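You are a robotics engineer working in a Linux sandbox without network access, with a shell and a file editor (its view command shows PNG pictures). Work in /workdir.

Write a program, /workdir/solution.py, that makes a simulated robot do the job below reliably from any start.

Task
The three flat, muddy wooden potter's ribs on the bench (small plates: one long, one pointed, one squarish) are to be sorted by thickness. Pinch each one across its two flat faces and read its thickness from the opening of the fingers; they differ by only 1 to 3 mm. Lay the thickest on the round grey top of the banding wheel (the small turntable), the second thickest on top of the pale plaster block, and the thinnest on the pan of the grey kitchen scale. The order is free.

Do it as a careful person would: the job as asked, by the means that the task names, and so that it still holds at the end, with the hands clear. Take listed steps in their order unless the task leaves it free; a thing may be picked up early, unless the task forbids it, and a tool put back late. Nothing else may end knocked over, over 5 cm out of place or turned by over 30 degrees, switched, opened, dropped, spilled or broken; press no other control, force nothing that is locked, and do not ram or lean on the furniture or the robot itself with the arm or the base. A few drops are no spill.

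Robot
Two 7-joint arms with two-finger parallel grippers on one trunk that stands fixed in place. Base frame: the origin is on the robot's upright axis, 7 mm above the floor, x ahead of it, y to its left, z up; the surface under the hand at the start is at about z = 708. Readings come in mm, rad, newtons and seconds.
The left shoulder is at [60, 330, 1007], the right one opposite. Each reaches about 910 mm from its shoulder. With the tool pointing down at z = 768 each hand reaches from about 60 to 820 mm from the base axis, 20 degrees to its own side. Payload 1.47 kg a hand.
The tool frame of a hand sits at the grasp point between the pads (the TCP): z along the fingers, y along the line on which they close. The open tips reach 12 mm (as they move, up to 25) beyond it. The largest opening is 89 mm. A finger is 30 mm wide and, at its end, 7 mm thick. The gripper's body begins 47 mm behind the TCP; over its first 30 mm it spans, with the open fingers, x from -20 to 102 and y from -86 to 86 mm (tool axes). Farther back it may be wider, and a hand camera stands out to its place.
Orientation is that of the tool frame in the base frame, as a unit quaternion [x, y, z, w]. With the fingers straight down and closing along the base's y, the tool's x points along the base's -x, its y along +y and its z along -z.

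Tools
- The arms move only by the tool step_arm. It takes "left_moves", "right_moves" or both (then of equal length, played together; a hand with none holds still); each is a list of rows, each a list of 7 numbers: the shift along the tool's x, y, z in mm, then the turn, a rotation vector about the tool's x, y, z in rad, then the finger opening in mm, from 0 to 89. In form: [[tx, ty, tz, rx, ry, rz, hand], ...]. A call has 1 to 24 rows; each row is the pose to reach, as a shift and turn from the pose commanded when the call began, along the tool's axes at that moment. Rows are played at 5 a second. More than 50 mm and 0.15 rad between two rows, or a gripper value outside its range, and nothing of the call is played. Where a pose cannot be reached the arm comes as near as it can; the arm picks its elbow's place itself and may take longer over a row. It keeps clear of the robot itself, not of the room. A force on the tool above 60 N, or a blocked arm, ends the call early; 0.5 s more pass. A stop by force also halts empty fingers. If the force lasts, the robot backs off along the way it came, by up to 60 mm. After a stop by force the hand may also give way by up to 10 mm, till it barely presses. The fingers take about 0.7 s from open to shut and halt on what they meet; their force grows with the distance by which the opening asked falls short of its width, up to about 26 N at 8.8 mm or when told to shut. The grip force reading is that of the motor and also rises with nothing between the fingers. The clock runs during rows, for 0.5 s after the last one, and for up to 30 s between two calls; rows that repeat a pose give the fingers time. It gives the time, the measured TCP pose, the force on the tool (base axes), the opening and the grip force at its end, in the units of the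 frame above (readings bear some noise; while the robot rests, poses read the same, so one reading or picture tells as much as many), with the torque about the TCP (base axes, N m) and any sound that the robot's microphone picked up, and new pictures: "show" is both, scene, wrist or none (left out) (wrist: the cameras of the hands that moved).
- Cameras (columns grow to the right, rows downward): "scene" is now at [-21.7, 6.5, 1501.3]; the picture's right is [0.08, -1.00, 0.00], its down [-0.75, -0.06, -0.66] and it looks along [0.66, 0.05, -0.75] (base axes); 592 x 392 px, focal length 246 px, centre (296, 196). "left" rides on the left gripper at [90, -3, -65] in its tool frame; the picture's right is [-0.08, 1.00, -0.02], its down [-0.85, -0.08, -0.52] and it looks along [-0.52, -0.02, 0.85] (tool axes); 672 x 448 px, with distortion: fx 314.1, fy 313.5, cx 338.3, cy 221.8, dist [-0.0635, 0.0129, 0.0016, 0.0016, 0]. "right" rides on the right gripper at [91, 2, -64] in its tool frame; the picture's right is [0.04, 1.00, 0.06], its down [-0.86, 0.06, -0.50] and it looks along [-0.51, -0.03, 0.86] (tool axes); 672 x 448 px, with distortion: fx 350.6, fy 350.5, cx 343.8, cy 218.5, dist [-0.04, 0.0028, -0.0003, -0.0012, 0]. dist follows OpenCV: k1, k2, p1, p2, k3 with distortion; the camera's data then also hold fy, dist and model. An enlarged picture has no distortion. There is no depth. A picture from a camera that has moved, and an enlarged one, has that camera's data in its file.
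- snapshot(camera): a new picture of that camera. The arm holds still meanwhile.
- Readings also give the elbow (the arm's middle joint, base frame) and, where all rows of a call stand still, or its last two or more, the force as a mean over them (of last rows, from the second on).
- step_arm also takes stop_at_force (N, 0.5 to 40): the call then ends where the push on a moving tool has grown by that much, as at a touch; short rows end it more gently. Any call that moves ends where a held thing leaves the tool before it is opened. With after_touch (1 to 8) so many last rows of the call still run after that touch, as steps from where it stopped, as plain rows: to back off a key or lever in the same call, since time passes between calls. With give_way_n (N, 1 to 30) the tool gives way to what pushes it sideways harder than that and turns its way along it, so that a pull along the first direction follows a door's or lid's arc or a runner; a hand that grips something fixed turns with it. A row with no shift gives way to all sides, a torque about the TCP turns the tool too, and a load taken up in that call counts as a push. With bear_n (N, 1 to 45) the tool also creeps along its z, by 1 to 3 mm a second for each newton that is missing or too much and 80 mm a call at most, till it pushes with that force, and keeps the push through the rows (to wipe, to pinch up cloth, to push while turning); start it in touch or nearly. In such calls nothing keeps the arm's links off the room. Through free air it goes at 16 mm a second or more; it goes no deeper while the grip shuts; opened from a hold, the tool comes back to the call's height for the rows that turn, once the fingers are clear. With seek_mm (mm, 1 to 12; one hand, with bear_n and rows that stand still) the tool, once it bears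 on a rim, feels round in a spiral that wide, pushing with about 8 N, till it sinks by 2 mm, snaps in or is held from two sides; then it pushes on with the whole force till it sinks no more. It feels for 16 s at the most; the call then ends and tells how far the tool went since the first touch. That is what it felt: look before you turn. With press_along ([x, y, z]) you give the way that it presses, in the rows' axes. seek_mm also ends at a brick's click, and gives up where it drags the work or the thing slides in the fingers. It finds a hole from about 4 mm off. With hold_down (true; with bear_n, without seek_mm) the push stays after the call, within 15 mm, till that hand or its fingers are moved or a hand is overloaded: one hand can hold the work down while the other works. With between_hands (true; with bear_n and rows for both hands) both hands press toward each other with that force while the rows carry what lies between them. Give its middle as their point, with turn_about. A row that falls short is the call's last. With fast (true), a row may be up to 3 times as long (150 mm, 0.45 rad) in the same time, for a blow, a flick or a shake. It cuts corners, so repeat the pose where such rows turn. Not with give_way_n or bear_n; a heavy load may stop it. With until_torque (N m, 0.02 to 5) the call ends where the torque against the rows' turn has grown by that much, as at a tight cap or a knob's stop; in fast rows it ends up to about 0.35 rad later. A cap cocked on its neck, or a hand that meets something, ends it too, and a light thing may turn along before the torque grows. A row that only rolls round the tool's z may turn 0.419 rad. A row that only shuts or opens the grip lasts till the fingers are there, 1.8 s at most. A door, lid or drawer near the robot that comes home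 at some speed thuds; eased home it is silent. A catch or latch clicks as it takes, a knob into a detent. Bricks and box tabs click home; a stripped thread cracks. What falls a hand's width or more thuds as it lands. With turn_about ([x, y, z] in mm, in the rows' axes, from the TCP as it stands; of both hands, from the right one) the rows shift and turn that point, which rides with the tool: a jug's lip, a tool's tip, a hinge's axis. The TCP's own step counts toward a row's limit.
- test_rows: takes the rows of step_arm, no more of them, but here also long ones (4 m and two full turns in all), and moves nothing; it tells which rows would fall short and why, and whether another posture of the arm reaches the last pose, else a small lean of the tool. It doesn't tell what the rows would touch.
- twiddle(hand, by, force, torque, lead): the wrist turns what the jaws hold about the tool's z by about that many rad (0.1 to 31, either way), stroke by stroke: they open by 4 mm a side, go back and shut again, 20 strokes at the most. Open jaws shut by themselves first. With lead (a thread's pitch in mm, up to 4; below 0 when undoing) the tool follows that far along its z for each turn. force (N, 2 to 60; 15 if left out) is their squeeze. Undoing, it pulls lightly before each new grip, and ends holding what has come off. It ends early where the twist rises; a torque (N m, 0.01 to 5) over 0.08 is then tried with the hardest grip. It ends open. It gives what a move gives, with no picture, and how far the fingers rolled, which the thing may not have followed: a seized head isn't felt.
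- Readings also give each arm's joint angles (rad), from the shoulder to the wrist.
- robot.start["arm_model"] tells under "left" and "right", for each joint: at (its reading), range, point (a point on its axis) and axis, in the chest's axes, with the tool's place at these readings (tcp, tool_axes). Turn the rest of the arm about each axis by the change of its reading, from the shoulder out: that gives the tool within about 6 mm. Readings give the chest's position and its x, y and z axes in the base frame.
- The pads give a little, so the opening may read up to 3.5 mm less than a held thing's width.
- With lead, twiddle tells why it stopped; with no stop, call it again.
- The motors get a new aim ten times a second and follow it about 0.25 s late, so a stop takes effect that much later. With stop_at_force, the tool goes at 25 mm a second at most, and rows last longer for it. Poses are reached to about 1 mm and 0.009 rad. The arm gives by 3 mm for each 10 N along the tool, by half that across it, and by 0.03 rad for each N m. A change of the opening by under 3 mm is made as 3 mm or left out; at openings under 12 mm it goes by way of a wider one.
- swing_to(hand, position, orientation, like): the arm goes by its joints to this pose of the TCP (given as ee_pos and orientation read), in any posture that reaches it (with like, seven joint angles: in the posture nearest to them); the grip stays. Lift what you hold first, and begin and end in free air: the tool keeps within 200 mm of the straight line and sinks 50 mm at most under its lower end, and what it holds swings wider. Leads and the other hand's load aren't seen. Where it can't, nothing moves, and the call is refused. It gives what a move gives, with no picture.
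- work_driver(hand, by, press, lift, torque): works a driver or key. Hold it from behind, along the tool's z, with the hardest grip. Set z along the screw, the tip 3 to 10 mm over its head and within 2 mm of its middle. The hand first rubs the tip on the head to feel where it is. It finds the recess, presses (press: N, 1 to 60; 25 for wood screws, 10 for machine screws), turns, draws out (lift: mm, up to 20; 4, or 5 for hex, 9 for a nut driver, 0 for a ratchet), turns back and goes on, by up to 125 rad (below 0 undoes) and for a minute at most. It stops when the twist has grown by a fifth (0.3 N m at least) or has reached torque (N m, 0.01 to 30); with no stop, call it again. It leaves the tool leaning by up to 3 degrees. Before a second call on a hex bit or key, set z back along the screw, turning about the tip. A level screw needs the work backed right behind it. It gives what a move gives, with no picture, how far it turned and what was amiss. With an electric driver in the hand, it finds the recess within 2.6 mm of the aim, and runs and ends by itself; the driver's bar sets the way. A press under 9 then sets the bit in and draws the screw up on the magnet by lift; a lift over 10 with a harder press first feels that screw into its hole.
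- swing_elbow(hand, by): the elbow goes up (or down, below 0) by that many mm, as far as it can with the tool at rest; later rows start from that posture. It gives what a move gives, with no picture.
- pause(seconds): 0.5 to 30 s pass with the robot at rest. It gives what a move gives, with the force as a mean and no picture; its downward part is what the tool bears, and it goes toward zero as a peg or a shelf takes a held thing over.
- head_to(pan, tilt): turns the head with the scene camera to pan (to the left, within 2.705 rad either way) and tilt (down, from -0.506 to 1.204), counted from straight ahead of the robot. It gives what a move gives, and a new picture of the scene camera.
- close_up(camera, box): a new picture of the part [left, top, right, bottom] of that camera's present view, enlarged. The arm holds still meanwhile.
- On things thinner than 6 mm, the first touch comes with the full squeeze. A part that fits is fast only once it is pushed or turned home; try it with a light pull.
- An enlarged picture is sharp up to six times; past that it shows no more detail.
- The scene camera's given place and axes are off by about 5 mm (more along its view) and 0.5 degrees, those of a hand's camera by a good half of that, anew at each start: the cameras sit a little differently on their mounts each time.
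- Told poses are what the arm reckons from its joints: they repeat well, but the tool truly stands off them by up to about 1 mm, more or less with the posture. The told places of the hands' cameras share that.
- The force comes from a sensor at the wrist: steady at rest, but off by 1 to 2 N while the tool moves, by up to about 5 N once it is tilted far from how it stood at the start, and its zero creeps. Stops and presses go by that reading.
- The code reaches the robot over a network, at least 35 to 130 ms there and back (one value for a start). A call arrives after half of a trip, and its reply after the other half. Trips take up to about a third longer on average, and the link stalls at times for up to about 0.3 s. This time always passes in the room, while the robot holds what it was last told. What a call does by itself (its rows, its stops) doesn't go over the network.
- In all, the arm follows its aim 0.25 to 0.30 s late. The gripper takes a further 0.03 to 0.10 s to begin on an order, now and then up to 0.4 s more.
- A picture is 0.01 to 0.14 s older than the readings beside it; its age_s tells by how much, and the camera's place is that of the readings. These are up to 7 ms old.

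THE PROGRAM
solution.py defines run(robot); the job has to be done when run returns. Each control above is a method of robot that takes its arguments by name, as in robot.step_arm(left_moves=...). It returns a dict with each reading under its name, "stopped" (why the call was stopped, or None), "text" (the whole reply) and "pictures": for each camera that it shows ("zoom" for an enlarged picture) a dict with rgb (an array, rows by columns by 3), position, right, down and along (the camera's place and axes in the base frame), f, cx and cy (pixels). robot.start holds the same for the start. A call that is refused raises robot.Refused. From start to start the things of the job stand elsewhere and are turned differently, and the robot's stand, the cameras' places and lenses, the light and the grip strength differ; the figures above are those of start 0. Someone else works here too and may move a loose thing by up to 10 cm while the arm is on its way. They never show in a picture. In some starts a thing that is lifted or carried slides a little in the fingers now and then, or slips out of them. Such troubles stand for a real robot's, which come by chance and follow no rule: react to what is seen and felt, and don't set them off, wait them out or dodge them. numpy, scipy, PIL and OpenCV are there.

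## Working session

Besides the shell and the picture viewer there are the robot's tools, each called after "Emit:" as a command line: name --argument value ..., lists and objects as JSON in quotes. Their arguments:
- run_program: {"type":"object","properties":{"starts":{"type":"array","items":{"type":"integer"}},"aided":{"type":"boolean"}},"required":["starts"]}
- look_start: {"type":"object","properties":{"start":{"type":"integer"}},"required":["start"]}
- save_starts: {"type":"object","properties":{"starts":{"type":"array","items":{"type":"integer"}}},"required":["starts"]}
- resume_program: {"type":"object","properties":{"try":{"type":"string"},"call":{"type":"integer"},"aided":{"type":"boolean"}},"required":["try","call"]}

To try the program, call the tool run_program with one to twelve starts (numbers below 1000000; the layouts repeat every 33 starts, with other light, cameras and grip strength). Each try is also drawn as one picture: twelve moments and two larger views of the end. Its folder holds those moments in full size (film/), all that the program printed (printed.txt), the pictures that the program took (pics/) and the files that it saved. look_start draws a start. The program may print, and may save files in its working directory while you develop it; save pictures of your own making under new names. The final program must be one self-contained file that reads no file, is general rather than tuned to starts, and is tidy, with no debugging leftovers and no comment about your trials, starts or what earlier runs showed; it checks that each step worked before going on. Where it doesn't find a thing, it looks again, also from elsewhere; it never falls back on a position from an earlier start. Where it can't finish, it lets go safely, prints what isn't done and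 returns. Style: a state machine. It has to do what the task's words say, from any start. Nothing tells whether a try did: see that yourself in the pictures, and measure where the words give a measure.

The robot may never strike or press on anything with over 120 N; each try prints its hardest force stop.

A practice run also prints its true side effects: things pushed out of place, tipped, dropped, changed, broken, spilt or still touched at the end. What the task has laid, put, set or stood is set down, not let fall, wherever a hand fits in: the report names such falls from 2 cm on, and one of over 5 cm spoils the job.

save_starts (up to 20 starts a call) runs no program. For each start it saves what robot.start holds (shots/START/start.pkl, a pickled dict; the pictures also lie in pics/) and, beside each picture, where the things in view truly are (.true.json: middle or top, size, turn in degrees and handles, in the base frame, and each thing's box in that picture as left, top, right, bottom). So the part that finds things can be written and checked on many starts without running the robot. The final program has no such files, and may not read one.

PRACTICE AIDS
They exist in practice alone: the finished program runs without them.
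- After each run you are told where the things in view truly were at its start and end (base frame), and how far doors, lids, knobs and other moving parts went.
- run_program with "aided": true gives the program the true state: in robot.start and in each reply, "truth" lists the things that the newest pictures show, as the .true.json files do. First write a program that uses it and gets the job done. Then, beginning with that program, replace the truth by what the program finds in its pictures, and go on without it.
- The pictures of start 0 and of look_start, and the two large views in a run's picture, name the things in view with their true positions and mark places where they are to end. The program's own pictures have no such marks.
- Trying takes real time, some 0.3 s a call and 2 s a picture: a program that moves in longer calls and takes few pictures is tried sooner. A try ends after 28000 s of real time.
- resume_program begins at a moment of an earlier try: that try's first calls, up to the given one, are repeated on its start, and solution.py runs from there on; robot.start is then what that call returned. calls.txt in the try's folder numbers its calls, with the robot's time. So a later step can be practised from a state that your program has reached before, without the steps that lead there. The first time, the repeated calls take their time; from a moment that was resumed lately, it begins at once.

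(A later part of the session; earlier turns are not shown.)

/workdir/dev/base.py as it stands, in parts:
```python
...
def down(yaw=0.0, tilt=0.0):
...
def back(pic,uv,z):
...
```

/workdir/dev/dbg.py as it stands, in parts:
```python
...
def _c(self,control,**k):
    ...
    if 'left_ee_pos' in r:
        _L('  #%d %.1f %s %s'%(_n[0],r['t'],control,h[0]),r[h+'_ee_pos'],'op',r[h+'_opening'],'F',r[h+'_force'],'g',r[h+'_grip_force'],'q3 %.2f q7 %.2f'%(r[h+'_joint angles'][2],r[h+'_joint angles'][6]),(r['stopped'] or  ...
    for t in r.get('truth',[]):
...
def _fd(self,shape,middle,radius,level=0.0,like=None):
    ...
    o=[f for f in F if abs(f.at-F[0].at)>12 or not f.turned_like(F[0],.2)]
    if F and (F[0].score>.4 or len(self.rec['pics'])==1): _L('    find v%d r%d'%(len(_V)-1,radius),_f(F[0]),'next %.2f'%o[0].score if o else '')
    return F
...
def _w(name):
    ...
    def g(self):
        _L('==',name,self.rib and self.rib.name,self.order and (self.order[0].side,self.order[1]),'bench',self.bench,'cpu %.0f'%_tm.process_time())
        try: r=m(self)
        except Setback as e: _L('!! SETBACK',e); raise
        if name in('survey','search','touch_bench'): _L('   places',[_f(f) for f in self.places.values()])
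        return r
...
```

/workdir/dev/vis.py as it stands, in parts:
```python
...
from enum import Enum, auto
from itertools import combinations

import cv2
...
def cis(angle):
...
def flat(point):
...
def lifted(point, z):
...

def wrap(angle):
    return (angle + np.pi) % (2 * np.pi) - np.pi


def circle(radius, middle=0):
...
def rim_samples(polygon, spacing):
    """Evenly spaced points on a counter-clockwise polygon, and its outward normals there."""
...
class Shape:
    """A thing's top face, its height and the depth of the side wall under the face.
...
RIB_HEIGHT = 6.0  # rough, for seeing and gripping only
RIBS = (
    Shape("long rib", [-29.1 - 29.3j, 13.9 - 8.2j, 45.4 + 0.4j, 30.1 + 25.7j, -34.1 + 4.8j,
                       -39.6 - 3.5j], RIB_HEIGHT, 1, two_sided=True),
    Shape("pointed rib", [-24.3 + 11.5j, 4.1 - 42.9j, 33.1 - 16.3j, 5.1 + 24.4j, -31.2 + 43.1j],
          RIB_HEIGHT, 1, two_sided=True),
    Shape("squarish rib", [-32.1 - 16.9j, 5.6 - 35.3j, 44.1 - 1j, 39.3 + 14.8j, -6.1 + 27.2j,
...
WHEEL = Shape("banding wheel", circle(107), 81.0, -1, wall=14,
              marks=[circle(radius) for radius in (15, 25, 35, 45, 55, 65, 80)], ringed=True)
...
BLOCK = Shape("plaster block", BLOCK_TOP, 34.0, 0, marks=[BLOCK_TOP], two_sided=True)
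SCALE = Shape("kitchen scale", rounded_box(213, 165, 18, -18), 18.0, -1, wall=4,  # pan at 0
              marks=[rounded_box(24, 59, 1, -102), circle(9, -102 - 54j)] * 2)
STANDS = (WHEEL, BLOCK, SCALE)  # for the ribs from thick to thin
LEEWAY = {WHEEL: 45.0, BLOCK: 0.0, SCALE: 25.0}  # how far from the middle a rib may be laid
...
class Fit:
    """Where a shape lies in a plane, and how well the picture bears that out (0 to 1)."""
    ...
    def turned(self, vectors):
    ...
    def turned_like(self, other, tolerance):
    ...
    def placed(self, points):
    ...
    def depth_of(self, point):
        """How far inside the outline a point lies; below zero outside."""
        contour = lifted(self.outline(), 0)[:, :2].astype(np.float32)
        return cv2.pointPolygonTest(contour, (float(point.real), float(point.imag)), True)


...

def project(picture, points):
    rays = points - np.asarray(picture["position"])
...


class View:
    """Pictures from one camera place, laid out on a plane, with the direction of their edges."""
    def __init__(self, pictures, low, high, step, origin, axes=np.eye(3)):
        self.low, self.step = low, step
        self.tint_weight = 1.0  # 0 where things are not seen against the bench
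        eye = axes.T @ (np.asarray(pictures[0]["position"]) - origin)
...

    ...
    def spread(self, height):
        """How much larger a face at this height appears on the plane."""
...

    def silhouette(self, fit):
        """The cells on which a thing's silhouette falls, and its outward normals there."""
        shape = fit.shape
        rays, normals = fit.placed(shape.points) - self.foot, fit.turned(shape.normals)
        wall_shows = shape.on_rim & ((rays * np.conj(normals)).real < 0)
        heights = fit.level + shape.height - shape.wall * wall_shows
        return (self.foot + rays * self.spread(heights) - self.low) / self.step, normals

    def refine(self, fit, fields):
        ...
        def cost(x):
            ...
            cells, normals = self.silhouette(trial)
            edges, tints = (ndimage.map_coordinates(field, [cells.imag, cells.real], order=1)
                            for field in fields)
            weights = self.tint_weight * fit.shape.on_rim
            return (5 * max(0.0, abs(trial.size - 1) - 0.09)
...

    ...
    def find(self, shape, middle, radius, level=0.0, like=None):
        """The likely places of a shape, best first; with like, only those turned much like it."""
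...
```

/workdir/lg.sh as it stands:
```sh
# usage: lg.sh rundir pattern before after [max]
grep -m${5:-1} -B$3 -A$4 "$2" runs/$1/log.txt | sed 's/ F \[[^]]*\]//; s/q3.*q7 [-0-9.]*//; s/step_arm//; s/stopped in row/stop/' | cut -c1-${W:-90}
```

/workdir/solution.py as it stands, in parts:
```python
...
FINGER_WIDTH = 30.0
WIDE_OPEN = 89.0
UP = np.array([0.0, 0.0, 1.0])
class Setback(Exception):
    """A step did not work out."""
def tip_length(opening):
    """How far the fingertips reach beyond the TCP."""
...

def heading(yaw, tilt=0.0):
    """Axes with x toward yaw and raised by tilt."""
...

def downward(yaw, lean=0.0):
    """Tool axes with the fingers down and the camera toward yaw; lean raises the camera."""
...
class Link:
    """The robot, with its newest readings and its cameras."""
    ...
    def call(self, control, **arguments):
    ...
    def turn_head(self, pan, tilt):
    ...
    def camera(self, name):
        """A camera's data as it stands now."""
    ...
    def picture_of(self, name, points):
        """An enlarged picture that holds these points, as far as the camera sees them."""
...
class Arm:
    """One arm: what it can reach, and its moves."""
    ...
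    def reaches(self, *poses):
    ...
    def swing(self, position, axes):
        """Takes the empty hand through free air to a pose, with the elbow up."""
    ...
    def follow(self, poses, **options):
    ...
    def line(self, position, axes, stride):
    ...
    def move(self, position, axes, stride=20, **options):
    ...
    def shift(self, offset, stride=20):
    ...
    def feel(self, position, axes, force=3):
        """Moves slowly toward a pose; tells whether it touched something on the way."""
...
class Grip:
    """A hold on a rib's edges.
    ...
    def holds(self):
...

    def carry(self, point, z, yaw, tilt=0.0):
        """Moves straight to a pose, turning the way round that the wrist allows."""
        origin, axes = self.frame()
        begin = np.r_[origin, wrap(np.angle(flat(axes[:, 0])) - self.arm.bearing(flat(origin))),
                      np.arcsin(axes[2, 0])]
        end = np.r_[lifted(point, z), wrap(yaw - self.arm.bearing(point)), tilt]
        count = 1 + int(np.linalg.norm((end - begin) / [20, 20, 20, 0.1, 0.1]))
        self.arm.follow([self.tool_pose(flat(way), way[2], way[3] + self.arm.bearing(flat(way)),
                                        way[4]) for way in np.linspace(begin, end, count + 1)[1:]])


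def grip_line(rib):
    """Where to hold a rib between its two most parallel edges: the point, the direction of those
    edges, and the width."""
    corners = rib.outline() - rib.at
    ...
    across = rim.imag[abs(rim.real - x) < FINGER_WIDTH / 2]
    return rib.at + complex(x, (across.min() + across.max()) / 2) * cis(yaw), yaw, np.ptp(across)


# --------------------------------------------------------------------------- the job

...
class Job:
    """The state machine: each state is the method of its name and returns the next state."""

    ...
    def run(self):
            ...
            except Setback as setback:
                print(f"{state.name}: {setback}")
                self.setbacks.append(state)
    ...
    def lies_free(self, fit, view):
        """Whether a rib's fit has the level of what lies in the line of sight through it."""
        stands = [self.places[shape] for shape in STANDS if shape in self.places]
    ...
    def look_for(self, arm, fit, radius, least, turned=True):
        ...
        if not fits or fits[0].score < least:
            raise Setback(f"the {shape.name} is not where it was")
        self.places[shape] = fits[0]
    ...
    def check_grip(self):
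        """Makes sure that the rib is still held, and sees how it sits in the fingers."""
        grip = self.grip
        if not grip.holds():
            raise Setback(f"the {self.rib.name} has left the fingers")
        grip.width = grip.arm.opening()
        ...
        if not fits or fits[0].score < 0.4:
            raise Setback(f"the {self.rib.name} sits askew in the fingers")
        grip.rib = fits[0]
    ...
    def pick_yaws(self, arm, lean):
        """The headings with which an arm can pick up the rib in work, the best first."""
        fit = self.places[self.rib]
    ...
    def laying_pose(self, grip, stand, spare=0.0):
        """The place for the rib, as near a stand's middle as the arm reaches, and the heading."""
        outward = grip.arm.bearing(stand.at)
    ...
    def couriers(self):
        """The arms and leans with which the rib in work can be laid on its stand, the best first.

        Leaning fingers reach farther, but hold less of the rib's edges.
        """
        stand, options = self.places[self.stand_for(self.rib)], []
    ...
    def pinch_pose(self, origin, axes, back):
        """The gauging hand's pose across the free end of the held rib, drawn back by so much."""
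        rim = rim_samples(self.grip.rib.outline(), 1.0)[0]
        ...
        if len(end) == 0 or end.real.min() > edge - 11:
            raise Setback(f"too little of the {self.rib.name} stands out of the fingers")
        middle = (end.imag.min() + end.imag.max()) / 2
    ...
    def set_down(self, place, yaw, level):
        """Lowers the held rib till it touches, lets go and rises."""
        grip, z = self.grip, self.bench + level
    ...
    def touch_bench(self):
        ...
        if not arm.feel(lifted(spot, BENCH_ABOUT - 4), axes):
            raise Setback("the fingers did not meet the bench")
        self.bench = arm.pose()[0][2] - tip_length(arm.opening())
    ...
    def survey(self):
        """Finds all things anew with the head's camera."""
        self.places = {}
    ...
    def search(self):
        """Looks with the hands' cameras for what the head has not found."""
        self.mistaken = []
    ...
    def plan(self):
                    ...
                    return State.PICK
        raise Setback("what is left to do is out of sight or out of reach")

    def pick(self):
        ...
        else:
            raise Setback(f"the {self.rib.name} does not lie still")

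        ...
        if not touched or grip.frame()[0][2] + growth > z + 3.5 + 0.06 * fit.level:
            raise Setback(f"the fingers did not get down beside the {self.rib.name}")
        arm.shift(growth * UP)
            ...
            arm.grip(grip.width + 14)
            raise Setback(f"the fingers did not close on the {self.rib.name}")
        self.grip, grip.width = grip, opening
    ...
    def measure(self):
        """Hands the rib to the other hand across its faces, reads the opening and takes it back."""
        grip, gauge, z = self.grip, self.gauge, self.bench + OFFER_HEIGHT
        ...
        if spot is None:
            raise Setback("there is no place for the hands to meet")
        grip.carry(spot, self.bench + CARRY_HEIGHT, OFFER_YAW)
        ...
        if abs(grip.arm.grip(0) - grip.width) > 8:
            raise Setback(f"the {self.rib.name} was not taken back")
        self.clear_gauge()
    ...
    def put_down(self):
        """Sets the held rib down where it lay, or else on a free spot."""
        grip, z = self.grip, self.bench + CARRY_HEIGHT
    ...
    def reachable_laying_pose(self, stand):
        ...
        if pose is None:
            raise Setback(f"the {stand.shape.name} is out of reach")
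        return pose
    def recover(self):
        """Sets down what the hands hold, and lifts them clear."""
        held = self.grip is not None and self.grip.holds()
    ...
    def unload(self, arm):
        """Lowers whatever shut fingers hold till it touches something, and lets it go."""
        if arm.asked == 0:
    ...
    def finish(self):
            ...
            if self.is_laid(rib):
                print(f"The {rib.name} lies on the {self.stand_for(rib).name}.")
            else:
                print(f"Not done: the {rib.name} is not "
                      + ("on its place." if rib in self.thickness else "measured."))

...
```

View /workdir/b.png

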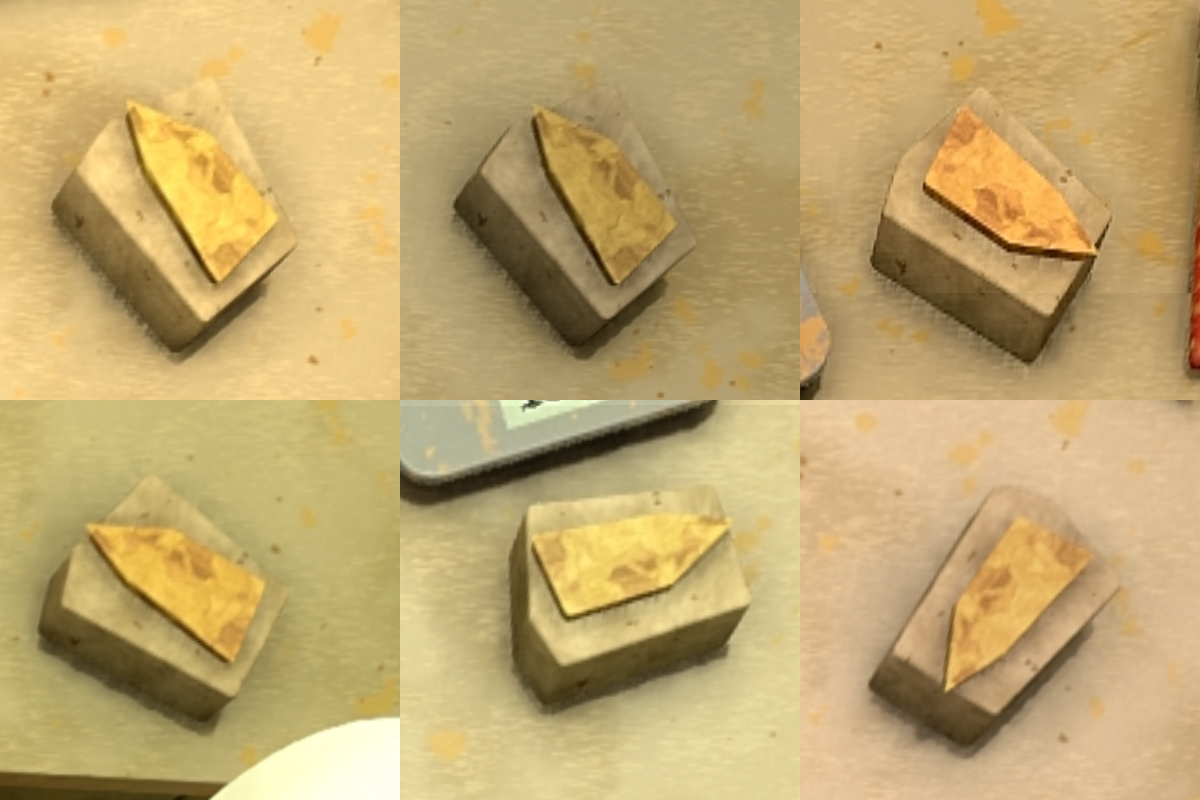

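View /workdir/a.png

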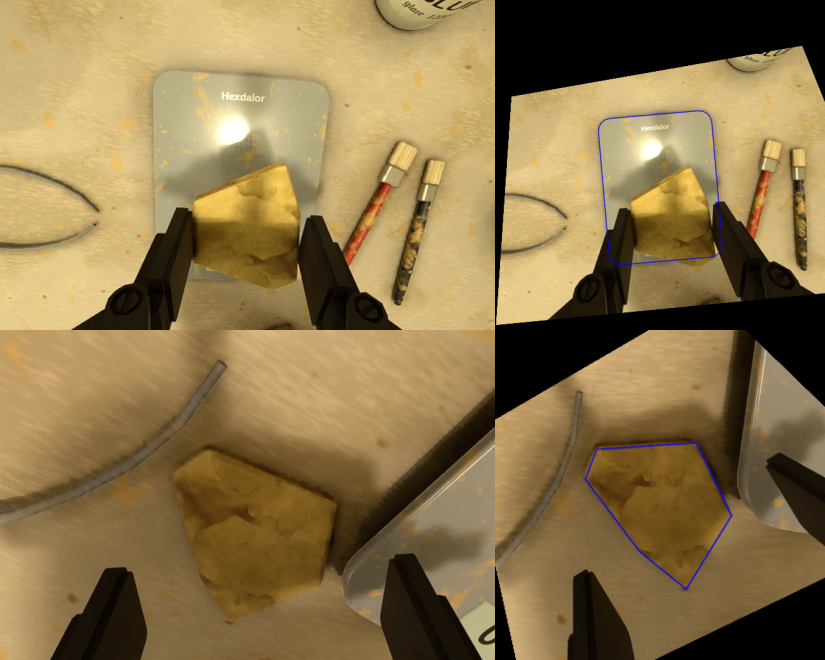

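```bash
cd /workdir && cp dev/ctl.py dev/ctl_v1.py && python3 - <<'EOF'
v=open('dev/vis.py').read()
v=v.replace("""        self.low, self.step = low, step
""","""        self.low, self.step, self.origin, self.axes = low, step, origin, axes
""")
v=v.replace('''    def silhouette(self, fit):''','''    def cells(self, points, heights=0.0):
        """The cells on which points at these heights appear."""
        return (self.foot + (points - self.foot) * self.spread(heights) - self.low) / self.step

    def hide(self, corners):
        """Leaves out what a convex body with these corners covers."""
        x, y, heights = ((corners - self.origin) @ self.axes).T
        clear = np.ones(self.grid.shape, np.uint8)
        cv2.fillConvexPoly(clear, cv2.convexHull(contour(self.cells(x + 1j * y, heights))), 0)
        self.seen &= clear > 0
        for field in self.sharp + self.soft:
            field *= clear

    def silhouette(self, fit):''')
v=v.replace('''        rays, normals = fit.placed(shape.points) - self.foot, fit.turned(shape.normals)
        wall_shows = shape.on_rim & ((rays * np.conj(normals)).real < 0)
        heights = fit.level + shape.height - shape.wall * wall_shows
        return (self.foot + rays * self.spread(heights) - self.low) / self.step, normals
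''','''        points, normals = fit.placed(shape.points), fit.turned(shape.normals)
        wall_shows = shape.on_rim & (((points - self.foot) * np.conj(normals)).real < 0)
        return self.cells(points, fit.level + shape.height - shape.wall * wall_shows), normals

    def share_seen(self, fit):
        return sample(self.seen.astype(np.float32), self.silhouette(fit)[0]).mean()
''')
v=v.replace('''            edges, tints = (ndimage.map_coordinates(field, [cells.imag, cells.real], order=1)
                            for field in fields)
''','''            edges, tints = (sample(field, cells) for field in fields)
''')
v=v.replace('''def project(picture, points):''','''def sample(field, cells):
    return ndimage.map_coordinates(field, [cells.imag, cells.real], order=1)


def project(picture, points):''')
v=v.replace('''def wrap(angle):''','''def contour(points, kind=np.int32):
    return np.stack([points.real, points.imag], -1).astype(kind)


def wrap(angle):''')
v=v.replace('''        contour = lifted(self.outline(), 0)[:, :2].astype(np.float32)
        return cv2.pointPolygonTest(contour, (float(point.real), float(point.imag)), True)
''','''        return cv2.pointPolygonTest(contour(self.outline(), np.float32),
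                                    (float(point.real), float(point.imag)), True)
''')
v=v.replace('''SCALE = Shape(''','''TARE_BUTTON = -102 - 54j
SCALE = Shape(''').replace("circle(9, -102 - 54j)","circle(9, TARE_BUTTON)")
open('dev/vis.py','w').write(v)

c=open('dev/ctl.py').read()
head=c[:c.index('# --------------------------------------------------------------------------- the job')]
head=head.replace('''def heading(yaw''','''def hand_points(position, axes, opening):
    """Points on the outside of a hand's fingers, its body and its camera."""
    tip = tip_length(opening)
    fingers = [(x, side * (opening / 2 + out), z) for x in (-16, 0, 16) for side in (-1, 1)
               for out, z in ((8, tip), (16, tip - 15), (32, tip - 45), (41, -47))]
    body = [(x, y, -47) for x in (-20, 20, 60, 102) for y in (-25, 25)]
    return position + np.array(fingers + body) @ axes.T


def heading(yaw''')
head=head.replace('''    def carry(self, point, z, yaw, tilt=0.0):
        """Moves straight to a pose, turning the way round that the wrist allows."""
        origin, axes = self.frame()
        begin = np.r_[origin, wrap(np.angle(flat(axes[:, 0])) - self.arm.bearing(flat(origin))),
                      np.arcsin(axes[2, 0])]
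        end = np.r_[lifted(point, z), wrap(yaw - self.arm.bearing(point)), tilt]
        count = 1 + int(np.linalg.norm((end - begin) / [20, 20, 20, 0.1, 0.1]))
        self.arm.follow([self.tool_pose(flat(way), way[2], way[3] + self.arm.bearing(flat(way)),
                                        way[4]) for way in np.linspace(begin, end, count + 1)[1:]])
''','''    def bodies(self):
        """The corners of the rib and of the pair of fingers, generously."""
        origin, axes = self.frame()
        outline = replace(self.rib, size=self.rib.size + 0.08).outline()
        rib = np.vstack([lifted(outline, -2), lifted(outline, RIB_HEIGHT + 2)])
        fingers = np.array([(x, side * (self.width / 2 + out), z) for x in (-18, 18)
                            for side in (-1, 1) for out, z in ((12, 0), (20, 15), (35, 60))])
        return origin + rib @ axes.T, origin + fingers @ axes.T

    def carry(self, route, z, yaw, tilt=0.0):
        """Moves along a route, taking up the given height and attitude on its first leg.

        The heading is counted from the arm's own, so the wrist turns the way round that it can.
        """
        origin, axes = self.frame()
        bearing = self.arm.bearing
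        ways = [np.r_[origin, wrap(np.angle(flat(axes[:, 0])) - bearing(flat(origin))),
                      np.arcsin(axes[2, 0])]]
        for point in route:
            end = np.r_[lifted(point, z), wrap(yaw - bearing(route[-1])), tilt]
            count = 1 + int(np.linalg.norm((end - ways[-1]) / [22, 22, 22, 0.1, 0.1]))
            ways.extend(np.linspace(ways[-1], end, count + 1)[1:])
        self.arm.follow([self.tool_pose(flat(way), way[2], way[3] + bearing(flat(way)), way[4])
                         for way in ways[1:]])
''')
open('dev/mov.py','w').write(head.rstrip()+'\n')
EOF
cat > dev/ctl.py <<'EOF'


# --------------------------------------------------------------------------- the bench

BENCH_ABOUT = 712.0  # its height, until it has been touched
WORK_LOW, WORK_HIGH = 200 - 620j, 1120 + 620j
WORK_MIDDLE, WORK_RADIUS = 250 + 0j, 700.0
LIKELY, SURE = 0.5, 0.68  # scores of a fit
FAMILIAR = 0.17           # added to the score of a stand that is where a hand has seen it


def lattice(low, high, step):
    return (np.arange(low.real, high.real, step)
            + 1j * np.arange(low.imag, high.imag, step)[:, None]).ravel()


class Bench:
    """What is known of the bench and of the things on it."""

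    def __init__(self):
        self.z, self.touched = BENCH_ABOUT, False
        self.places = {}      # shape: where it lies
        self.confirmed = {}   # stand: where a hand's camera saw it last
        self.mistaken = []    # fits that a closer look did not bear out
        self.overview = None  # the head's newest view

    def complete(self):
        return len(self.places) == len(RIBS + STANDS)

    def stands(self):
        return [self.places[shape] for shape in STANDS if shape in self.places]

    def adopt(self, fits, kind):
        """Gives each missing thing of a kind its best fit that no other one has taken."""
        adopted = []
        for fit in sorted(fits, key=lambda fit: -fit.score):
            taken = [other for shape, other in self.places.items() if shape in kind]
            if fit.score < SURE:
                taken += [other for other in self.mistaken if other.shape is fit.shape]
            if (fit.score > LIKELY and fit.shape not in self.places
                    and all(other.depth_of(fit.at) < 0 for other in taken)):
                self.places[fit.shape] = fit
                adopted.append(fit)
        return adopted

    def is_borne(self, fit, view):
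        """Whether a rib's fit has the level of what lies in the line of sight through it."""
        ray = (fit.at - view.foot) * view.spread(fit.level + RIB_HEIGHT)
        return fit.level == max([0.0] + [
            stand.shape.height for stand in self.stands()
            if stand.depth_of(view.foot + ray / view.spread(stand.shape.height + RIB_HEIGHT)) > 0])

    def locate(self, view):
        """Adds to the places what a view shows of the missing things, and of ribs upon them."""
        missing = [shape for shape in STANDS if shape not in self.places]
        fits = [fit for shape in missing for fit in view.find(shape, WORK_MIDDLE, WORK_RADIUS)]
        fits += [replace(fit, score=fit.score + FAMILIAR)
                 for shape, known in self.confirmed.items() if shape in missing
                 for fit in view.find(shape, known.at, 35, like=known)
                 if fit.turned_like(known, 0.15)]
        for stand in self.adopt(fits, STANDS):
            self.places = {shape: fit for shape, fit in self.places.items()
                           if shape in STANDS or stand.depth_of(fit.at) < -30}
        grounds = [(WORK_MIDDLE, WORK_RADIUS, 0.0)] + [
            (stand.at, stand.shape.radius, stand.shape.height) for stand in self.stands()]
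        self.adopt([fit for shape in RIBS if shape not in self.places for ground in grounds
                    for fit in view.find(shape, *ground) if self.is_borne(fit, view)], RIBS)

    def lies_on(self, rib, shape):
        fit, stand = self.places.get(rib), self.places.get(shape)
        return (fit is not None and stand is not None and fit.level == shape.height
                and abs(fit.at - stand.at) < LEEWAY[shape] + 15)

    def clearance(self, points, rib=None):
        """How far points are from the bench's edge and from any thing but this rib."""
        view = self.overview
        busy = view.busy().astype(np.uint8)
        outlines = {shape: contour(view.cells(fit.outline())) for shape, fit in self.places.items()}
        if rib in outlines:
            cv2.polylines(busy, [outlines[rib]], True, 0, 40)
            cv2.fillPoly(busy, [outlines.pop(rib)], 0)
        for outline in outlines.values():
            cv2.fillPoly(busy, [outline], 1)
        return sample(ndimage.distance_transform_edt(busy == 0) * view.step, view.cells(points))

    def button_distance(self, points):
        scale = self.places.get(SCALE)
        return abs(points - (scale.placed(TARE_BUTTON) if scale else np.inf))

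    def free_spots(self, rib=None):
        """Spots that both hands reach, the roomiest and most central first."""
        spots = lattice(340 - 120j, 490 + 220j, 15)
        merit = np.minimum(self.clearance(spots, rib), 90) - 0.1 * abs(spots - (420 + 30j))
        return spots[np.argsort(-merit)]

    def has_room(self, pose, opening, level):
        """Whether a hand that reaches down to a level keeps off the stands and the tare button."""
        x, y, heights = hand_points(*pose, opening).T
        points, heights = x + 1j * y, heights - self.z
        return not (any(self.button_distance(points[heights < SCALE.height + 8]) < 25)
                    or any(stand.depth_of(point) > -3
                           for stand in self.stands() if stand.shape.height > level
                           for point in points[heights < stand.shape.height + 2]))

    def route(self, rib, start, goal, shoulder):
        """A way for a rib in two legs, over free bench as far as may be, and a height for it."""
        bends = lattice(320 - 440j, 760 + 460j, 30)
        reach = abs(bends - shoulder)
        bends = np.r_[(start + goal) / 2, bends[(reach > 280) & (reach < 660)]]
        ways = np.vstack([np.linspace(start, bends, 30), np.linspace(bends, goal, 30)])
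        risk = (1 + 3 * np.clip(1 - self.clearance(ways, rib) / 70, 0, 1)
                + 10 * (self.button_distance(ways) < 60))
        best = np.argmin((abs(np.diff(ways, axis=0)) * risk[1:]).sum(0))
        passed = [stand.shape.height for stand in self.stands()
                  if max(map(stand.depth_of, ways[:, best])) > -80]
        return [bends[best], goal], self.z + max([BLOCK.height] + passed) + 20


# --------------------------------------------------------------------------- the job

LOOK_HEIGHT, HOVER_HEIGHT = 120.0, 25.0
LOOK_LEAN = 0.4  # turns a hand's camera nearly straight down
OFFER_HEIGHT, OFFER_YAW, OFFER_TILT = 65.0, np.pi / 2, -0.7
PINCH_OPENING = 26.0
WIDE_PLAY, NARROW_PLAY = 20.0, 10.0  # by how much the fingers open beyond a rib's width
CLEAR_DIFFERENCE = 0.45              # ribs that read closer together are measured again
MOST_READINGS, MOST_MISSES, MOST_SETBACKS = 3, 9, 40


class State(Enum):
    TOUCH_BENCH = auto()
    SURVEY = auto()
    SEARCH = auto()
    PLAN = auto()
    INSPECT = auto()
    DRAG = auto()
    PICK = auto()
    MEASURE = auto()
    PUT_DOWN = auto()
    DELIVER = auto()
    RECOVER = auto()
    FINISH = auto()


@dataclass
class Order:
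    """How a rib is to be approached, and the state that follows."""
    arm: Arm
    lean: float
    yaw: float
    then: State


class Job:
    """The state machine: each state is the method of its name and returns the next state."""

    def __init__(self, robot):
        self.link, self.bench = Link(robot), Bench()
        self.holder, self.gauge = self.arms = Arm(self.link, "left"), Arm(self.link, "right")
        self.readings = {rib: [] for rib in RIBS}  # the fingers' openings across its faces
        self.misses = dict.fromkeys(RIBS, 0)       # attempts since it was last lifted
        self.setbacks = []      # the states that have failed
        self.inspected = set()  # the stands seen from close by since the last survey
        self.surveyed = False   # nothing was handled since the last survey
        self.rib = None         # the rib in work
        self.order = None       # how to approach it
        self.grip = None        # the hold on it
        self.home = None        # the place and heading with which it can be put back
        self.meeting = False    # the gauging hand is at it

    def run(self):
        state = State.TOUCH_BENCH
        while state is not None:
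            try:
                state = getattr(self, state.name.lower())()
            except Setback as setback:
                print(f"{state.name}: {setback}")
                self.setbacks.append(state)
                state = State.RECOVER if len(self.setbacks) < MOST_SETBACKS + 3 else State.FINISH

    # ---- the ranking

    def thickness(self, rib):
        return np.median(self.readings[rib])

    def needs_reading(self, rib):
        if not self.readings[rib]:
            return True
        return len(self.readings[rib]) < MOST_READINGS and any(
            abs(self.thickness(rib) - self.thickness(other)) < CLEAR_DIFFERENCE
            for other in RIBS if other is not rib and self.readings[other])

    def stand_for(self, rib):
        return STANDS[sorted(RIBS, key=self.thickness, reverse=True).index(rib)]

    def is_laid(self, rib):
        return all(self.readings.values()) and self.bench.lies_on(rib, self.stand_for(rib))

    # ---- looking

    def park(self, *arms):
        for arm in arms:
            position = arm.pivots[0] + [220, np.sign(arm.shoulder.imag) * 240, 15]
            if np.linalg.norm(arm.pose()[0] - position) > 10:
                arm.swing(position, downward(arm.bearing(flat(position))))

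    def send(self, arm, position, axes):
        """Swings an open hand over the bench, with the other one out of its way."""
        self.park(self.gauge if arm is self.holder else self.holder)
        if arm.asked < WIDE_OPEN:
            arm.grip(WIDE_OPEN)
        arm.swing(position, axes)

    def look_over_bench(self):
        self.park(*self.arms)
        self.link.turn_head(0.0, 0.95)
        bench = self.bench
        pictures = [self.link.picture_of("scene", np.array(
            [[x, side * y, bench.z] for x in span for y in (-30, WORK_HIGH.imag)]))
            for span in ((WORK_LOW.real + 60, 620), (580, WORK_HIGH.real)) for side in (1, -1)]
        bench.overview = View(pictures, WORK_LOW, WORK_HIGH, 1.0, bench.z * UP)
        bench.places, self.inspected = {}, set()
        bench.locate(bench.overview)

    def look_down_on(self, point, radius, level):
        """The view of a circle from the nearer hand, as nearly from above as it reaches."""
        arm = min(self.arms, key=lambda arm: abs(point - arm.shoulder))
        yaw = arm.bearing(point)
        poses = [(lifted(point - back * cis(yaw), self.bench.z + level + 170),
                  downward(yaw, LOOK_LEAN)) for back in range(40, 240, 20)]
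        self.send(arm, *next(filter(arm.reaches, poses), poses[-1]))
        return self.link.view(arm.side, point, radius, self.bench.z * UP)

    def look_for_rib(self, arm, radius):
        """Finds the rib in work anew with a hand's camera, near where it was."""
        fit = self.bench.places[self.rib]
        view = self.link.view(arm.side, fit.at, self.rib.radius + radius,
                              (self.bench.z + fit.level) * UP)
        fits = view.find(self.rib, fit.at, radius, like=fit)
        if not fits or fits[0].score < (LIKELY if fit.score > SURE else SURE):
            self.bench.mistaken.append(fit)
            raise Setback(f"the {self.rib.name} is not where it was")
        self.bench.places[self.rib] = replace(fits[0], level=fit.level,
                                              score=max(fit.score, fits[0].score))
        return self.bench.places[self.rib]

    def check_grip(self):
        """Makes sure that the rib is still held, and sees how it sits in the fingers."""
        grip = self.grip
        if not grip.holds():
            raise Setback(f"the {self.rib.name} has left the fingers")
        grip.width = grip.arm.opening()
        view = self.link.view(grip.arm.side, 0j, 70, *grip.frame())
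        view.tint_weight = 0.0
        fits = view.find(self.rib, 0j, 30, like=grip.rib)
        if not fits or fits[0].score < 0.4:
            raise Setback(f"the {self.rib.name} sits askew in the fingers")
        grip.rib = fits[0]

    def check_stand(self, stand):
        """Makes sure, from what shows beside the held rib, that a stand has stayed in its place."""
        view = self.link.view(self.grip.arm.side, stand.at, stand.shape.radius + 30,
                              (self.bench.z + stand.shape.height) * UP)
        view.tint_weight = 0.0
        for body in self.grip.bodies():
            view.hide(body)
        fits = view.find(stand.shape, stand.at, 12, -stand.shape.height, like=stand)
        if not any(fit.turned_like(stand, 0.2) and fit.score > 0.4 * max(view.share_seen(fit), 0.2)
                   for fit in fits):
            raise Setback(f"the {stand.shape.name} is not where it was")

    # ---- planning

    def pick_yaws(self, arm, lean):
        """The headings with which an arm can pick up the rib in work, the best first."""
        fit = self.bench.places[self.rib]
        point, along, width = grip_line(fit)
        grip, z = Grip(arm, lean, width, fit), self.bench.z + fit.level
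        yaws = np.array([
            yaw for yaw in (along, along + np.pi)
            if self.bench.has_room(grip.tool_pose(point, z, yaw), width + NARROW_PLAY, fit.level)
            and arm.reaches(*(grip.tool_pose(point, z + up, yaw) for up in (0, LOOK_HEIGHT)))])
        if len(yaws) < 2:
            return yaws
        twist = abs(wrap(yaws - arm.bearing(point)))
        camera_room = np.minimum(self.bench.clearance(point + 90 * cis(yaws), self.rib), 40)
        return yaws[np.argsort(twist - camera_room / 10)]

    def laying_pose(self, grip, stand, spare=0.0):
        """The place for the rib, as near a stand's middle as the arm reaches, and the heading."""
        outward = yaw = grip.arm.bearing(stand.at)
        if stand.shape is BLOCK:  # its top is small: the rib goes lengthwise
            sides = np.roll(stand.outline(), -1) - stand.outline()
            yaw += wrap(np.angle((sides ** 2).sum()) - 2 * outward) / 2
        z = self.bench.z + stand.shape.height
        for short in np.arange(0, LEEWAY[stand.shape] + 1, 5):
            place = stand.at - short * cis(outward)
            point = grip.over(place + spare * cis(outward), yaw)
            if grip.arm.reaches(*(grip.tool_pose(point, z + up, yaw) for up in (0, HOVER_HEIGHT))):
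                return place, yaw
        return None

    def couriers(self):
        """The arms and leans with which the rib in work can be laid on its stand, the best first.

        Leaning fingers reach farther, but hold less of the rib's edges.
        """
        stand, options = self.bench.places[self.stand_for(self.rib)], []
        for arm in self.arms:
            for lean in (0.0, 0.1, 0.2, 0.3, 0.45):
                pose = self.laying_pose(Grip(arm, lean, 45, Fit(self.rib, 0j, 0)), stand, spare=10)
                if pose is not None:
                    cost = (abs(pose[0] - stand.at) + 400 * lean ** 2
                            + 0.01 * abs(stand.at - arm.shoulder))
                    options.append((cost, arm, lean))
        return [option[1:] for option in sorted(options, key=lambda option: option[0])]

    def pick_order(self, hands, then):
        """The first of these arms and leans that can pick up the rib in work; failing those, one
        that can bring it to a free spot."""
        options = [(arm, lean, then) for arm, lean in hands]
        options += [(arm, lean, State.PUT_DOWN)
                    for lean in (0.0, 0.2, 0.35, 0.5) for arm in self.arms]
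        for arm, lean, state in options:
            yaws = self.pick_yaws(arm, lean)
            if len(yaws):
                choice = self.misses[self.rib] // 2 + len(self.setbacks) // 10
                return Order(arm, lean, yaws[choice % len(yaws)], state)
        return None

    def drag_order(self):
        """The most upright way of setting shut fingertips on the rib in work."""
        fit = self.bench.places[self.rib]
        z = self.bench.z + fit.level + RIB_HEIGHT
        arms = sorted(self.arms, key=lambda arm: abs(fit.at - arm.shoulder))
        for lean, twist, arm in product((0.0, 0.3, 0.5, 0.7), (0, -0.7, 0.7, -1.4, 1.4), arms):
            yaw, tips = arm.bearing(fit.at) + twist, Grip(arm, lean, 0, fit)
            poses = [tips.tool_pose(fit.at, z + up, yaw) for up in (0, LOOK_HEIGHT)]
            if self.bench.has_room(poses[0], 0, fit.level) and arm.reaches(*poses):
                return Order(arm, lean, yaw, State.SURVEY)
        return None

    def pinch_pose(self, origin, axes, back):
        """The gauging hand's pose across the free end of the held rib, drawn back by so much."""
        rim = rim_samples(self.grip.rib.outline(), 1.0)[0]
        edge = -FINGER_WIDTH / 2 - 5
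        end = rim[rim.real < edge - 4]
        if len(end) == 0 or end.real.min() > edge - 11:
            raise Setback(f"too little of the {self.rib.name} stands out of the fingers")
        middle = (end.imag.min() + end.imag.max()) / 2
        x, y, z = axes.T
        return (origin + axes @ [edge - tip_length(15) - back, middle, RIB_HEIGHT / 2],
                np.column_stack([-y, -z, x]))

    # ---- handling

    def hover(self, grip, yaw, play):
        """Brings the fingers close over the rib in work; gives where it lies, seen from there."""
        arm, fit = grip.arm, self.bench.places[self.rib]
        z = self.bench.z + fit.level
        self.send(arm, *grip.tool_pose(grip_line(fit)[0], z + LOOK_HEIGHT, yaw))
        fit = self.look_for_rib(arm, 60)
        for _ in range(3):
            point, yaw, grip.width = grip_line(fit, yaw)
            if not self.bench.has_room(grip.tool_pose(point, z, yaw), grip.width + play, fit.level):
                play = NARROW_PLAY
            arm.asked = min(grip.width + play, WIDE_OPEN)
            arm.move(*grip.tool_pose(point, z + 70, yaw))
            arm.move(*grip.tool_pose(point, z + HOVER_HEIGHT, yaw), stop_at_force=5)
            before, fit = fit, self.look_for_rib(arm, 30)
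            if abs(fit.at - before.at) < 8 and fit.turned_like(before, 0.1):
                return fit
        raise Setback(f"the {self.rib.name} does not lie still")

    def carry_to(self, point, yaw):
        """Raises and turns the held rib where it is, then carries it over the bench."""
        grip = self.grip
        start, bearing = flat(grip.frame()[0]), grip.arm.bearing
        route, z = self.bench.route(self.rib, start, point, grip.arm.shoulder)
        grip.arm.shift(max(0.0, z - grip.frame()[0][2]) * UP)
        grip.carry([start], z, yaw - bearing(point) + bearing(start))
        grip.carry(route, z, yaw)

    def set_down(self, place, yaw, level):
        """Lowers the held rib till it touches, lets go and rises."""
        grip, arm, z = self.grip, self.grip.arm, self.bench.z + level
        point = grip.over(place, yaw)
        arm.move(*grip.tool_pose(point, z + 15, yaw), stop_at_force=5)
        goal = grip.tool_pose(point, z - 8, yaw)
        touched = arm.feel(*goal)
        if touched and grip.frame()[0][2] > z + 5:  # a rib that hangs askew turns flat
            touched = arm.feel(*goal, force=8)
        if not touched or grip.frame()[0][2] > z + 9 or not grip.holds():
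            raise Setback(f"the {self.rib.name} did not touch down as it should")
        arm.grip(grip.width + 14)
        self.grip = None
        self.bench.places[self.rib] = replace(grip.rib, at=place, yaw=grip.rib.yaw + yaw,
                                              level=level, score=1.0)
        arm.shift(HOVER_HEIGHT * UP, stride=8)
        arm.asked = WIDE_OPEN
        self.withdraw(arm, z + LOOK_HEIGHT + 25)

    def withdraw(self, arm, z):
        """Raises a hand to a height, drawing an outstretched arm in a little."""
        position = arm.pose()[0]
        if position[2] < z - 10:
            inward = np.clip(abs(flat(position) - arm.shoulder) - 600, 0, 40)
            arm.shift(lifted(-inward * cis(arm.bearing(flat(position))), z - position[2]))

    def clear_gauge(self):
        self.gauge.grip(PINCH_OPENING)
        self.meeting = False
        self.gauge.shift(-150 * self.gauge.pose()[1][:, 2])
        self.park(self.gauge)

    def unload(self, arm):
        """Lowers whatever shut fingers hold till it touches something, and lets it go."""
        if arm.asked == 0 and arm.opening() > 1.5:
            position, axes = arm.pose()
            arm.feel(lifted(flat(position), self.bench.z), axes)
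            arm.grip(arm.opening() + 14)

    # ---- states

    def touch_bench(self):
        """Looks over the bench and finds its height by touching a free spot."""
        self.look_over_bench()
        arm, spot = self.holder, self.bench.free_spots()[0]
        axes = downward(arm.bearing(spot))
        arm.grip(30)
        arm.swing(lifted(spot, BENCH_ABOUT + 150), axes)
        arm.move(lifted(spot, BENCH_ABOUT + 55), axes, stop_at_force=5)
        if not arm.feel(lifted(spot, BENCH_ABOUT - 4), axes):
            raise Setback("the fingers did not meet the bench")
        self.bench.z, self.bench.touched = arm.pose()[0][2] - tip_length(arm.opening()), True
        arm.shift(LOOK_HEIGHT * UP)
        return State.PLAN if self.bench.complete() else State.SURVEY

    def survey(self):
        """Finds all things anew with the head's camera."""
        self.look_over_bench()
        self.surveyed = True
        return State.PLAN if self.bench.complete() else State.SEARCH

    def search(self):
        """Looks with the hands' cameras for what the head has not found."""
        self.bench.mistaken = []
        for side, point in product((1, -1), (440 + 120j, 440 + 380j, 720 + 360j, 720 + 120j)):
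            if not self.bench.complete():
                point = complex(point.real, side * point.imag)
                self.bench.locate(self.look_down_on(point, 280, WHEEL.height + 30))
        return State.PLAN

    def plan(self):
        """Chooses the next rib to measure or to deliver, and how to get at it."""
        unread = [rib for rib in RIBS if self.needs_reading(rib)]
        due = unread or [rib for rib in RIBS if not self.is_laid(rib)]
        for rib in sorted(due, key=self.misses.get):
            self.rib, stand = rib, None if unread else self.stand_for(rib)
            if (rib not in self.bench.places or self.misses[rib] >= MOST_MISSES
                    or not (unread or stand in self.bench.places)):
                continue
            if unread:
                self.order = self.pick_order([(self.holder, 0.0)], State.MEASURE)
            elif stand not in self.inspected:
                return State.INSPECT
            elif couriers := self.couriers():
                self.order = self.pick_order(couriers, State.DELIVER)
            else:
                continue
            state = State.PICK
            if self.order is None or self.misses[rib] % 4 == 3:
                self.order, state = self.drag_order(), State.DRAG
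            self.misses[rib] += 1
            if self.order is not None:
                self.surveyed = False
                return state
        if not self.surveyed:
            return State.SURVEY
        if due and self.setbacks[-2:] != [State.PLAN] * 2:
            raise Setback("what is left to do is out of sight or out of reach")
        return State.FINISH

    def inspect(self):
        """Looks from close by at the stand of the rib in work, and at what lies on it."""
        shape = self.stand_for(self.rib)
        before = self.bench.places.pop(shape)
        self.bench.locate(self.look_down_on(before.at, 1.3 * shape.radius + 70, shape.height))
        if shape not in self.bench.places or self.bench.places[shape].score < LIKELY + 0.05:
            self.bench.mistaken.append(before)
            raise Setback(f"the {shape.name} is not where it was")
        self.bench.confirmed[shape] = self.bench.places[shape]
        self.inspected.add(shape)
        return State.PLAN

    def drag(self):
        """Draws a rib that the fingers can't get round into the open, under their shut tips."""
        arm, yaw, fit = self.order.arm, self.order.yaw, self.bench.places[self.rib]
        tips, z = Grip(arm, self.order.lean, 0, fit), self.bench.z + fit.level
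        ways = circle(45)
        room = sum(self.bench.clearance(fit.at + share * ways, self.rib) for share in (0.5, 1, 1.5))
        self.send(arm, *tips.tool_pose(fit.at, z + LOOK_HEIGHT, yaw))
        point = self.look_for_rib(arm, 60).at
        arm.grip(0)
        arm.move(*tips.tool_pose(point, z + HOVER_HEIGHT, yaw), stop_at_force=5)
        if not arm.feel(*tips.tool_pose(point, z - 8, yaw)):
            raise Setback(f"the fingers did not meet the {self.rib.name}")
        position, axes = arm.pose()
        arm.play(arm.line(position + lifted(ways[np.argmax(room)], 0), axes, 2.5),
                 bear_n=6, press_along=(-UP @ axes).tolist())
        arm.shift(-HOVER_HEIGHT * axes[:, 2], stride=8)
        self.withdraw(arm, z + LOOK_HEIGHT + 25)
        return self.order.then

    def pick(self):
        """Feels down beside the rib, takes it by its edges and lifts it."""
        arm, lean, yaw = self.order.arm, self.order.lean, self.order.yaw
        fit, first_try = self.bench.places[self.rib], self.misses[self.rib] % 4 == 1
        grip, z = Grip(arm, lean, grip_line(fit)[2], fit), self.bench.z + fit.level
        fit = self.hover(grip, yaw, WIDE_PLAY if first_try else NARROW_PLAY)
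        point, yaw, _ = grip_line(fit, yaw)
        grip.rib = replace(fit, at=(fit.at - point) * cis(-yaw), yaw=fit.yaw - yaw, level=0.0)

        growth = (tip_length(grip.width - 3) - tip_length(arm.asked)) * np.cos(lean)
        slack = (3.5 if first_try else 10.0) + 0.06 * fit.level  # it may lie on something flat
        arm.move(*grip.tool_pose(point, z + 20, yaw), stop_at_force=5)
        touched = arm.feel(*grip.tool_pose(point, z - growth - 8, yaw))
        if not touched or grip.frame()[0][2] + growth > z + slack:
            raise Setback(f"the fingers did not get down beside the {self.rib.name}")
        arm.shift(growth * UP)
        opening = arm.grip(0)
        if not -12 < opening - grip.width < 5:
            arm.grip(max(opening, grip.width) + NARROW_PLAY)
            raise Setback(f"the fingers did not close on the {self.rib.name}")
        self.grip, grip.width = grip, opening
        stays = fit.level == 0 and first_try and self.order.then is not State.PUT_DOWN
        self.home = (fit.at, yaw) if stays else None
        arm.shift(HOVER_HEIGHT * UP, stride=10)
        self.check_grip()
        if self.order.then is not State.PUT_DOWN:
            self.misses[self.rib] = 0
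        return self.order.then

    def measure(self):
        """Hands the rib to the other hand across its faces, reads the opening and takes it back."""
        grip, gauge, z = self.grip, self.gauge, self.bench.z + OFFER_HEIGHT
        axes = heading(OFFER_YAW, OFFER_TILT)
        spot = next((spot for spot in self.bench.free_spots(self.rib)
                     if grip.arm.reaches(grip.tool_pose(spot, z, OFFER_YAW, OFFER_TILT))
                     and gauge.reaches(self.pinch_pose(lifted(spot, z), axes, 0),
                                       self.pinch_pose(lifted(spot, z), axes, 150))), None)
        if spot is None:
            raise Setback("there is no place for the hands to meet")
        self.carry_to(spot, OFFER_YAW)
        grip.carry([spot], z, OFFER_YAW, OFFER_TILT)
        gauge.swing(*self.pinch_pose(*grip.frame(), 150))
        gauge.asked, self.meeting = PINCH_OPENING, True
        gauge.move(*self.pinch_pose(*grip.frame(), 65))
        self.check_grip()
        gauge.move(*self.pinch_pose(*grip.frame(), 50))
        gauge.move(*self.pinch_pose(*grip.frame(), 0), stride=4, stop_at_force=5)
        if not 1.5 < gauge.grip(0) < 14:
            raise Setback(f"the fingers did not pinch the {self.rib.name}")

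        grip.arm.grip(grip.width + 12)  # let go, the rib settles flat between the gauging pads
        openings = [self.link.call("pause", seconds=0.5)[gauge.side + "_opening"] for _ in range(3)]
        grip.arm.shift(1.5 * grip.arm.pose()[1][:, 2])
        if abs(grip.arm.grip(0) - grip.width) > 8:
            raise Setback(f"the {self.rib.name} was not taken back")
        self.clear_gauge()
        if np.ptp(openings) > 0.8:
            raise Setback(f"the openings {openings} are unsteady")
        self.readings[self.rib].append(np.mean(openings))
        print(f"Across the {self.rib.name} the fingers read {np.mean(openings):.1f} mm.")
        return State.PUT_DOWN

    def put_down(self):
        """Sets the held rib down where it lay, or else on a free spot."""
        spot = self.bench.free_spots(self.rib)[0]
        place, yaw = self.home or (spot, self.grip.arm.bearing(spot))
        self.carry_to(self.grip.over(place, yaw), yaw)
        self.set_down(place, yaw, 0.0)
        return State.PLAN

    def deliver(self):
        """Carries the rib to its stand, checks both, and lays it down."""
        stand = self.bench.places[self.stand_for(self.rib)]
        pose = self.laying_pose(self.grip, stand)
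        if pose is None:
            raise Setback(f"the {stand.shape.name} is out of reach")
        place, yaw = pose
        self.carry_to(self.grip.over(place, yaw), yaw)
        self.check_grip()
        self.check_stand(stand)
        self.set_down(place, yaw, stand.shape.height)
        return State.INSPECT

    def recover(self):
        """Sets down what the hands hold, and lifts them clear."""
        held = self.grip is not None and self.grip.holds()
        if self.meeting:
            if not held:
                self.holder.shift(-100 * self.holder.pose()[1][:, 2])
                self.unload(self.gauge)
            self.clear_gauge()
        if held and self.setbacks[-1] not in (State.PUT_DOWN, State.RECOVER):
            self.put_down()
        self.grip = None
        for arm in self.arms:
            self.unload(arm)
            if arm.pose()[0][2] < self.bench.z + WHEEL.height + 70:
                arm.shift(40 * UP)
            self.withdraw(arm, self.bench.z + WHEEL.height + 90)
        if len(self.setbacks) >= MOST_SETBACKS:
            self.look_over_bench()
            return State.FINISH
        return State.SURVEY if self.bench.touched else State.TOUCH_BENCH

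    def finish(self):
        """Tells what is done and what is not."""
        for rib in RIBS:
            if self.is_laid(rib):
                print(f"The {rib.name} lies on the {self.stand_for(rib).name}.")
            else:
                print(f"Not done: the {rib.name} is not "
                      + ("on its place." if self.readings[rib] else "measured."))


def run(robot):
    Job(robot).run()
EOF
python3 - <<'EOF'
m=open('/workdir/dev/mov.py').read()
m=m.replace('''def grip_line(rib):
    """Where to hold a rib between its two most parallel edges: the point, the direction of those
    edges, and the width."""''','''def grip_line(rib, toward=0.0):
    """Where to hold a rib between its two most parallel edges: the point, the direction of those
    edges (the one nearer to toward), and the width."""''')
m=m.replace('''    return rib.at + complex(x, (across.min() + across.max()) / 2) * cis(yaw), yaw, np.ptp(across)
''','''    point = rib.at + complex(x, (across.min() + across.max()) / 2) * cis(yaw)
    return point, toward + wrap(2 * (yaw - toward)) / 2, np.ptp(across)
''')
open('/workdir/dev/mov.py','w').write(m)
v=open('/workdir/dev/vis.py').read().replace("import combinations\n","import combinations, product\n")
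open('/workdir/dev/vis.py','w').write(v)
d=open('/workdir/dev/dbg.py').read()
d=d.replace("(self.order[0].side,self.order[1]),'bench',self.bench,","(self.order.arm.side,self.order.lean),'bench %.1f'%self.bench.z,").replace("self.places.values()","self.bench.places.values()").replace("'touch_bench')","'touch_bench','inspect')")
d=d.replace("'next %.2f'%o[0].score if o else '')","'next %.2f'%o[0].score if o else '','share %.2f -> %.2f'%(self.share_seen(F[0]),F[0].score/max(.2,self.share_seen(F[0]))) if level<0 else '')")
open('/workdir/dev/dbg.py','w').write(d)
EOF
cat > build.sh <<'EOF'
cd /workdir; P="dev/vis.py dev/mov.py dev/ctl.py"; if [ "$1" = final ]; then cat $P > solution.py; else cat $P dev/dbg.py $1 > solution.py; fi; python3 -m py_compile solution.py
EOF
sh build.sh; python3 --version; python3 -m pyflakes solution.py 2>&1 | head
```

```text
Python 3.13.15
python3.13: No module named pyflakes
```

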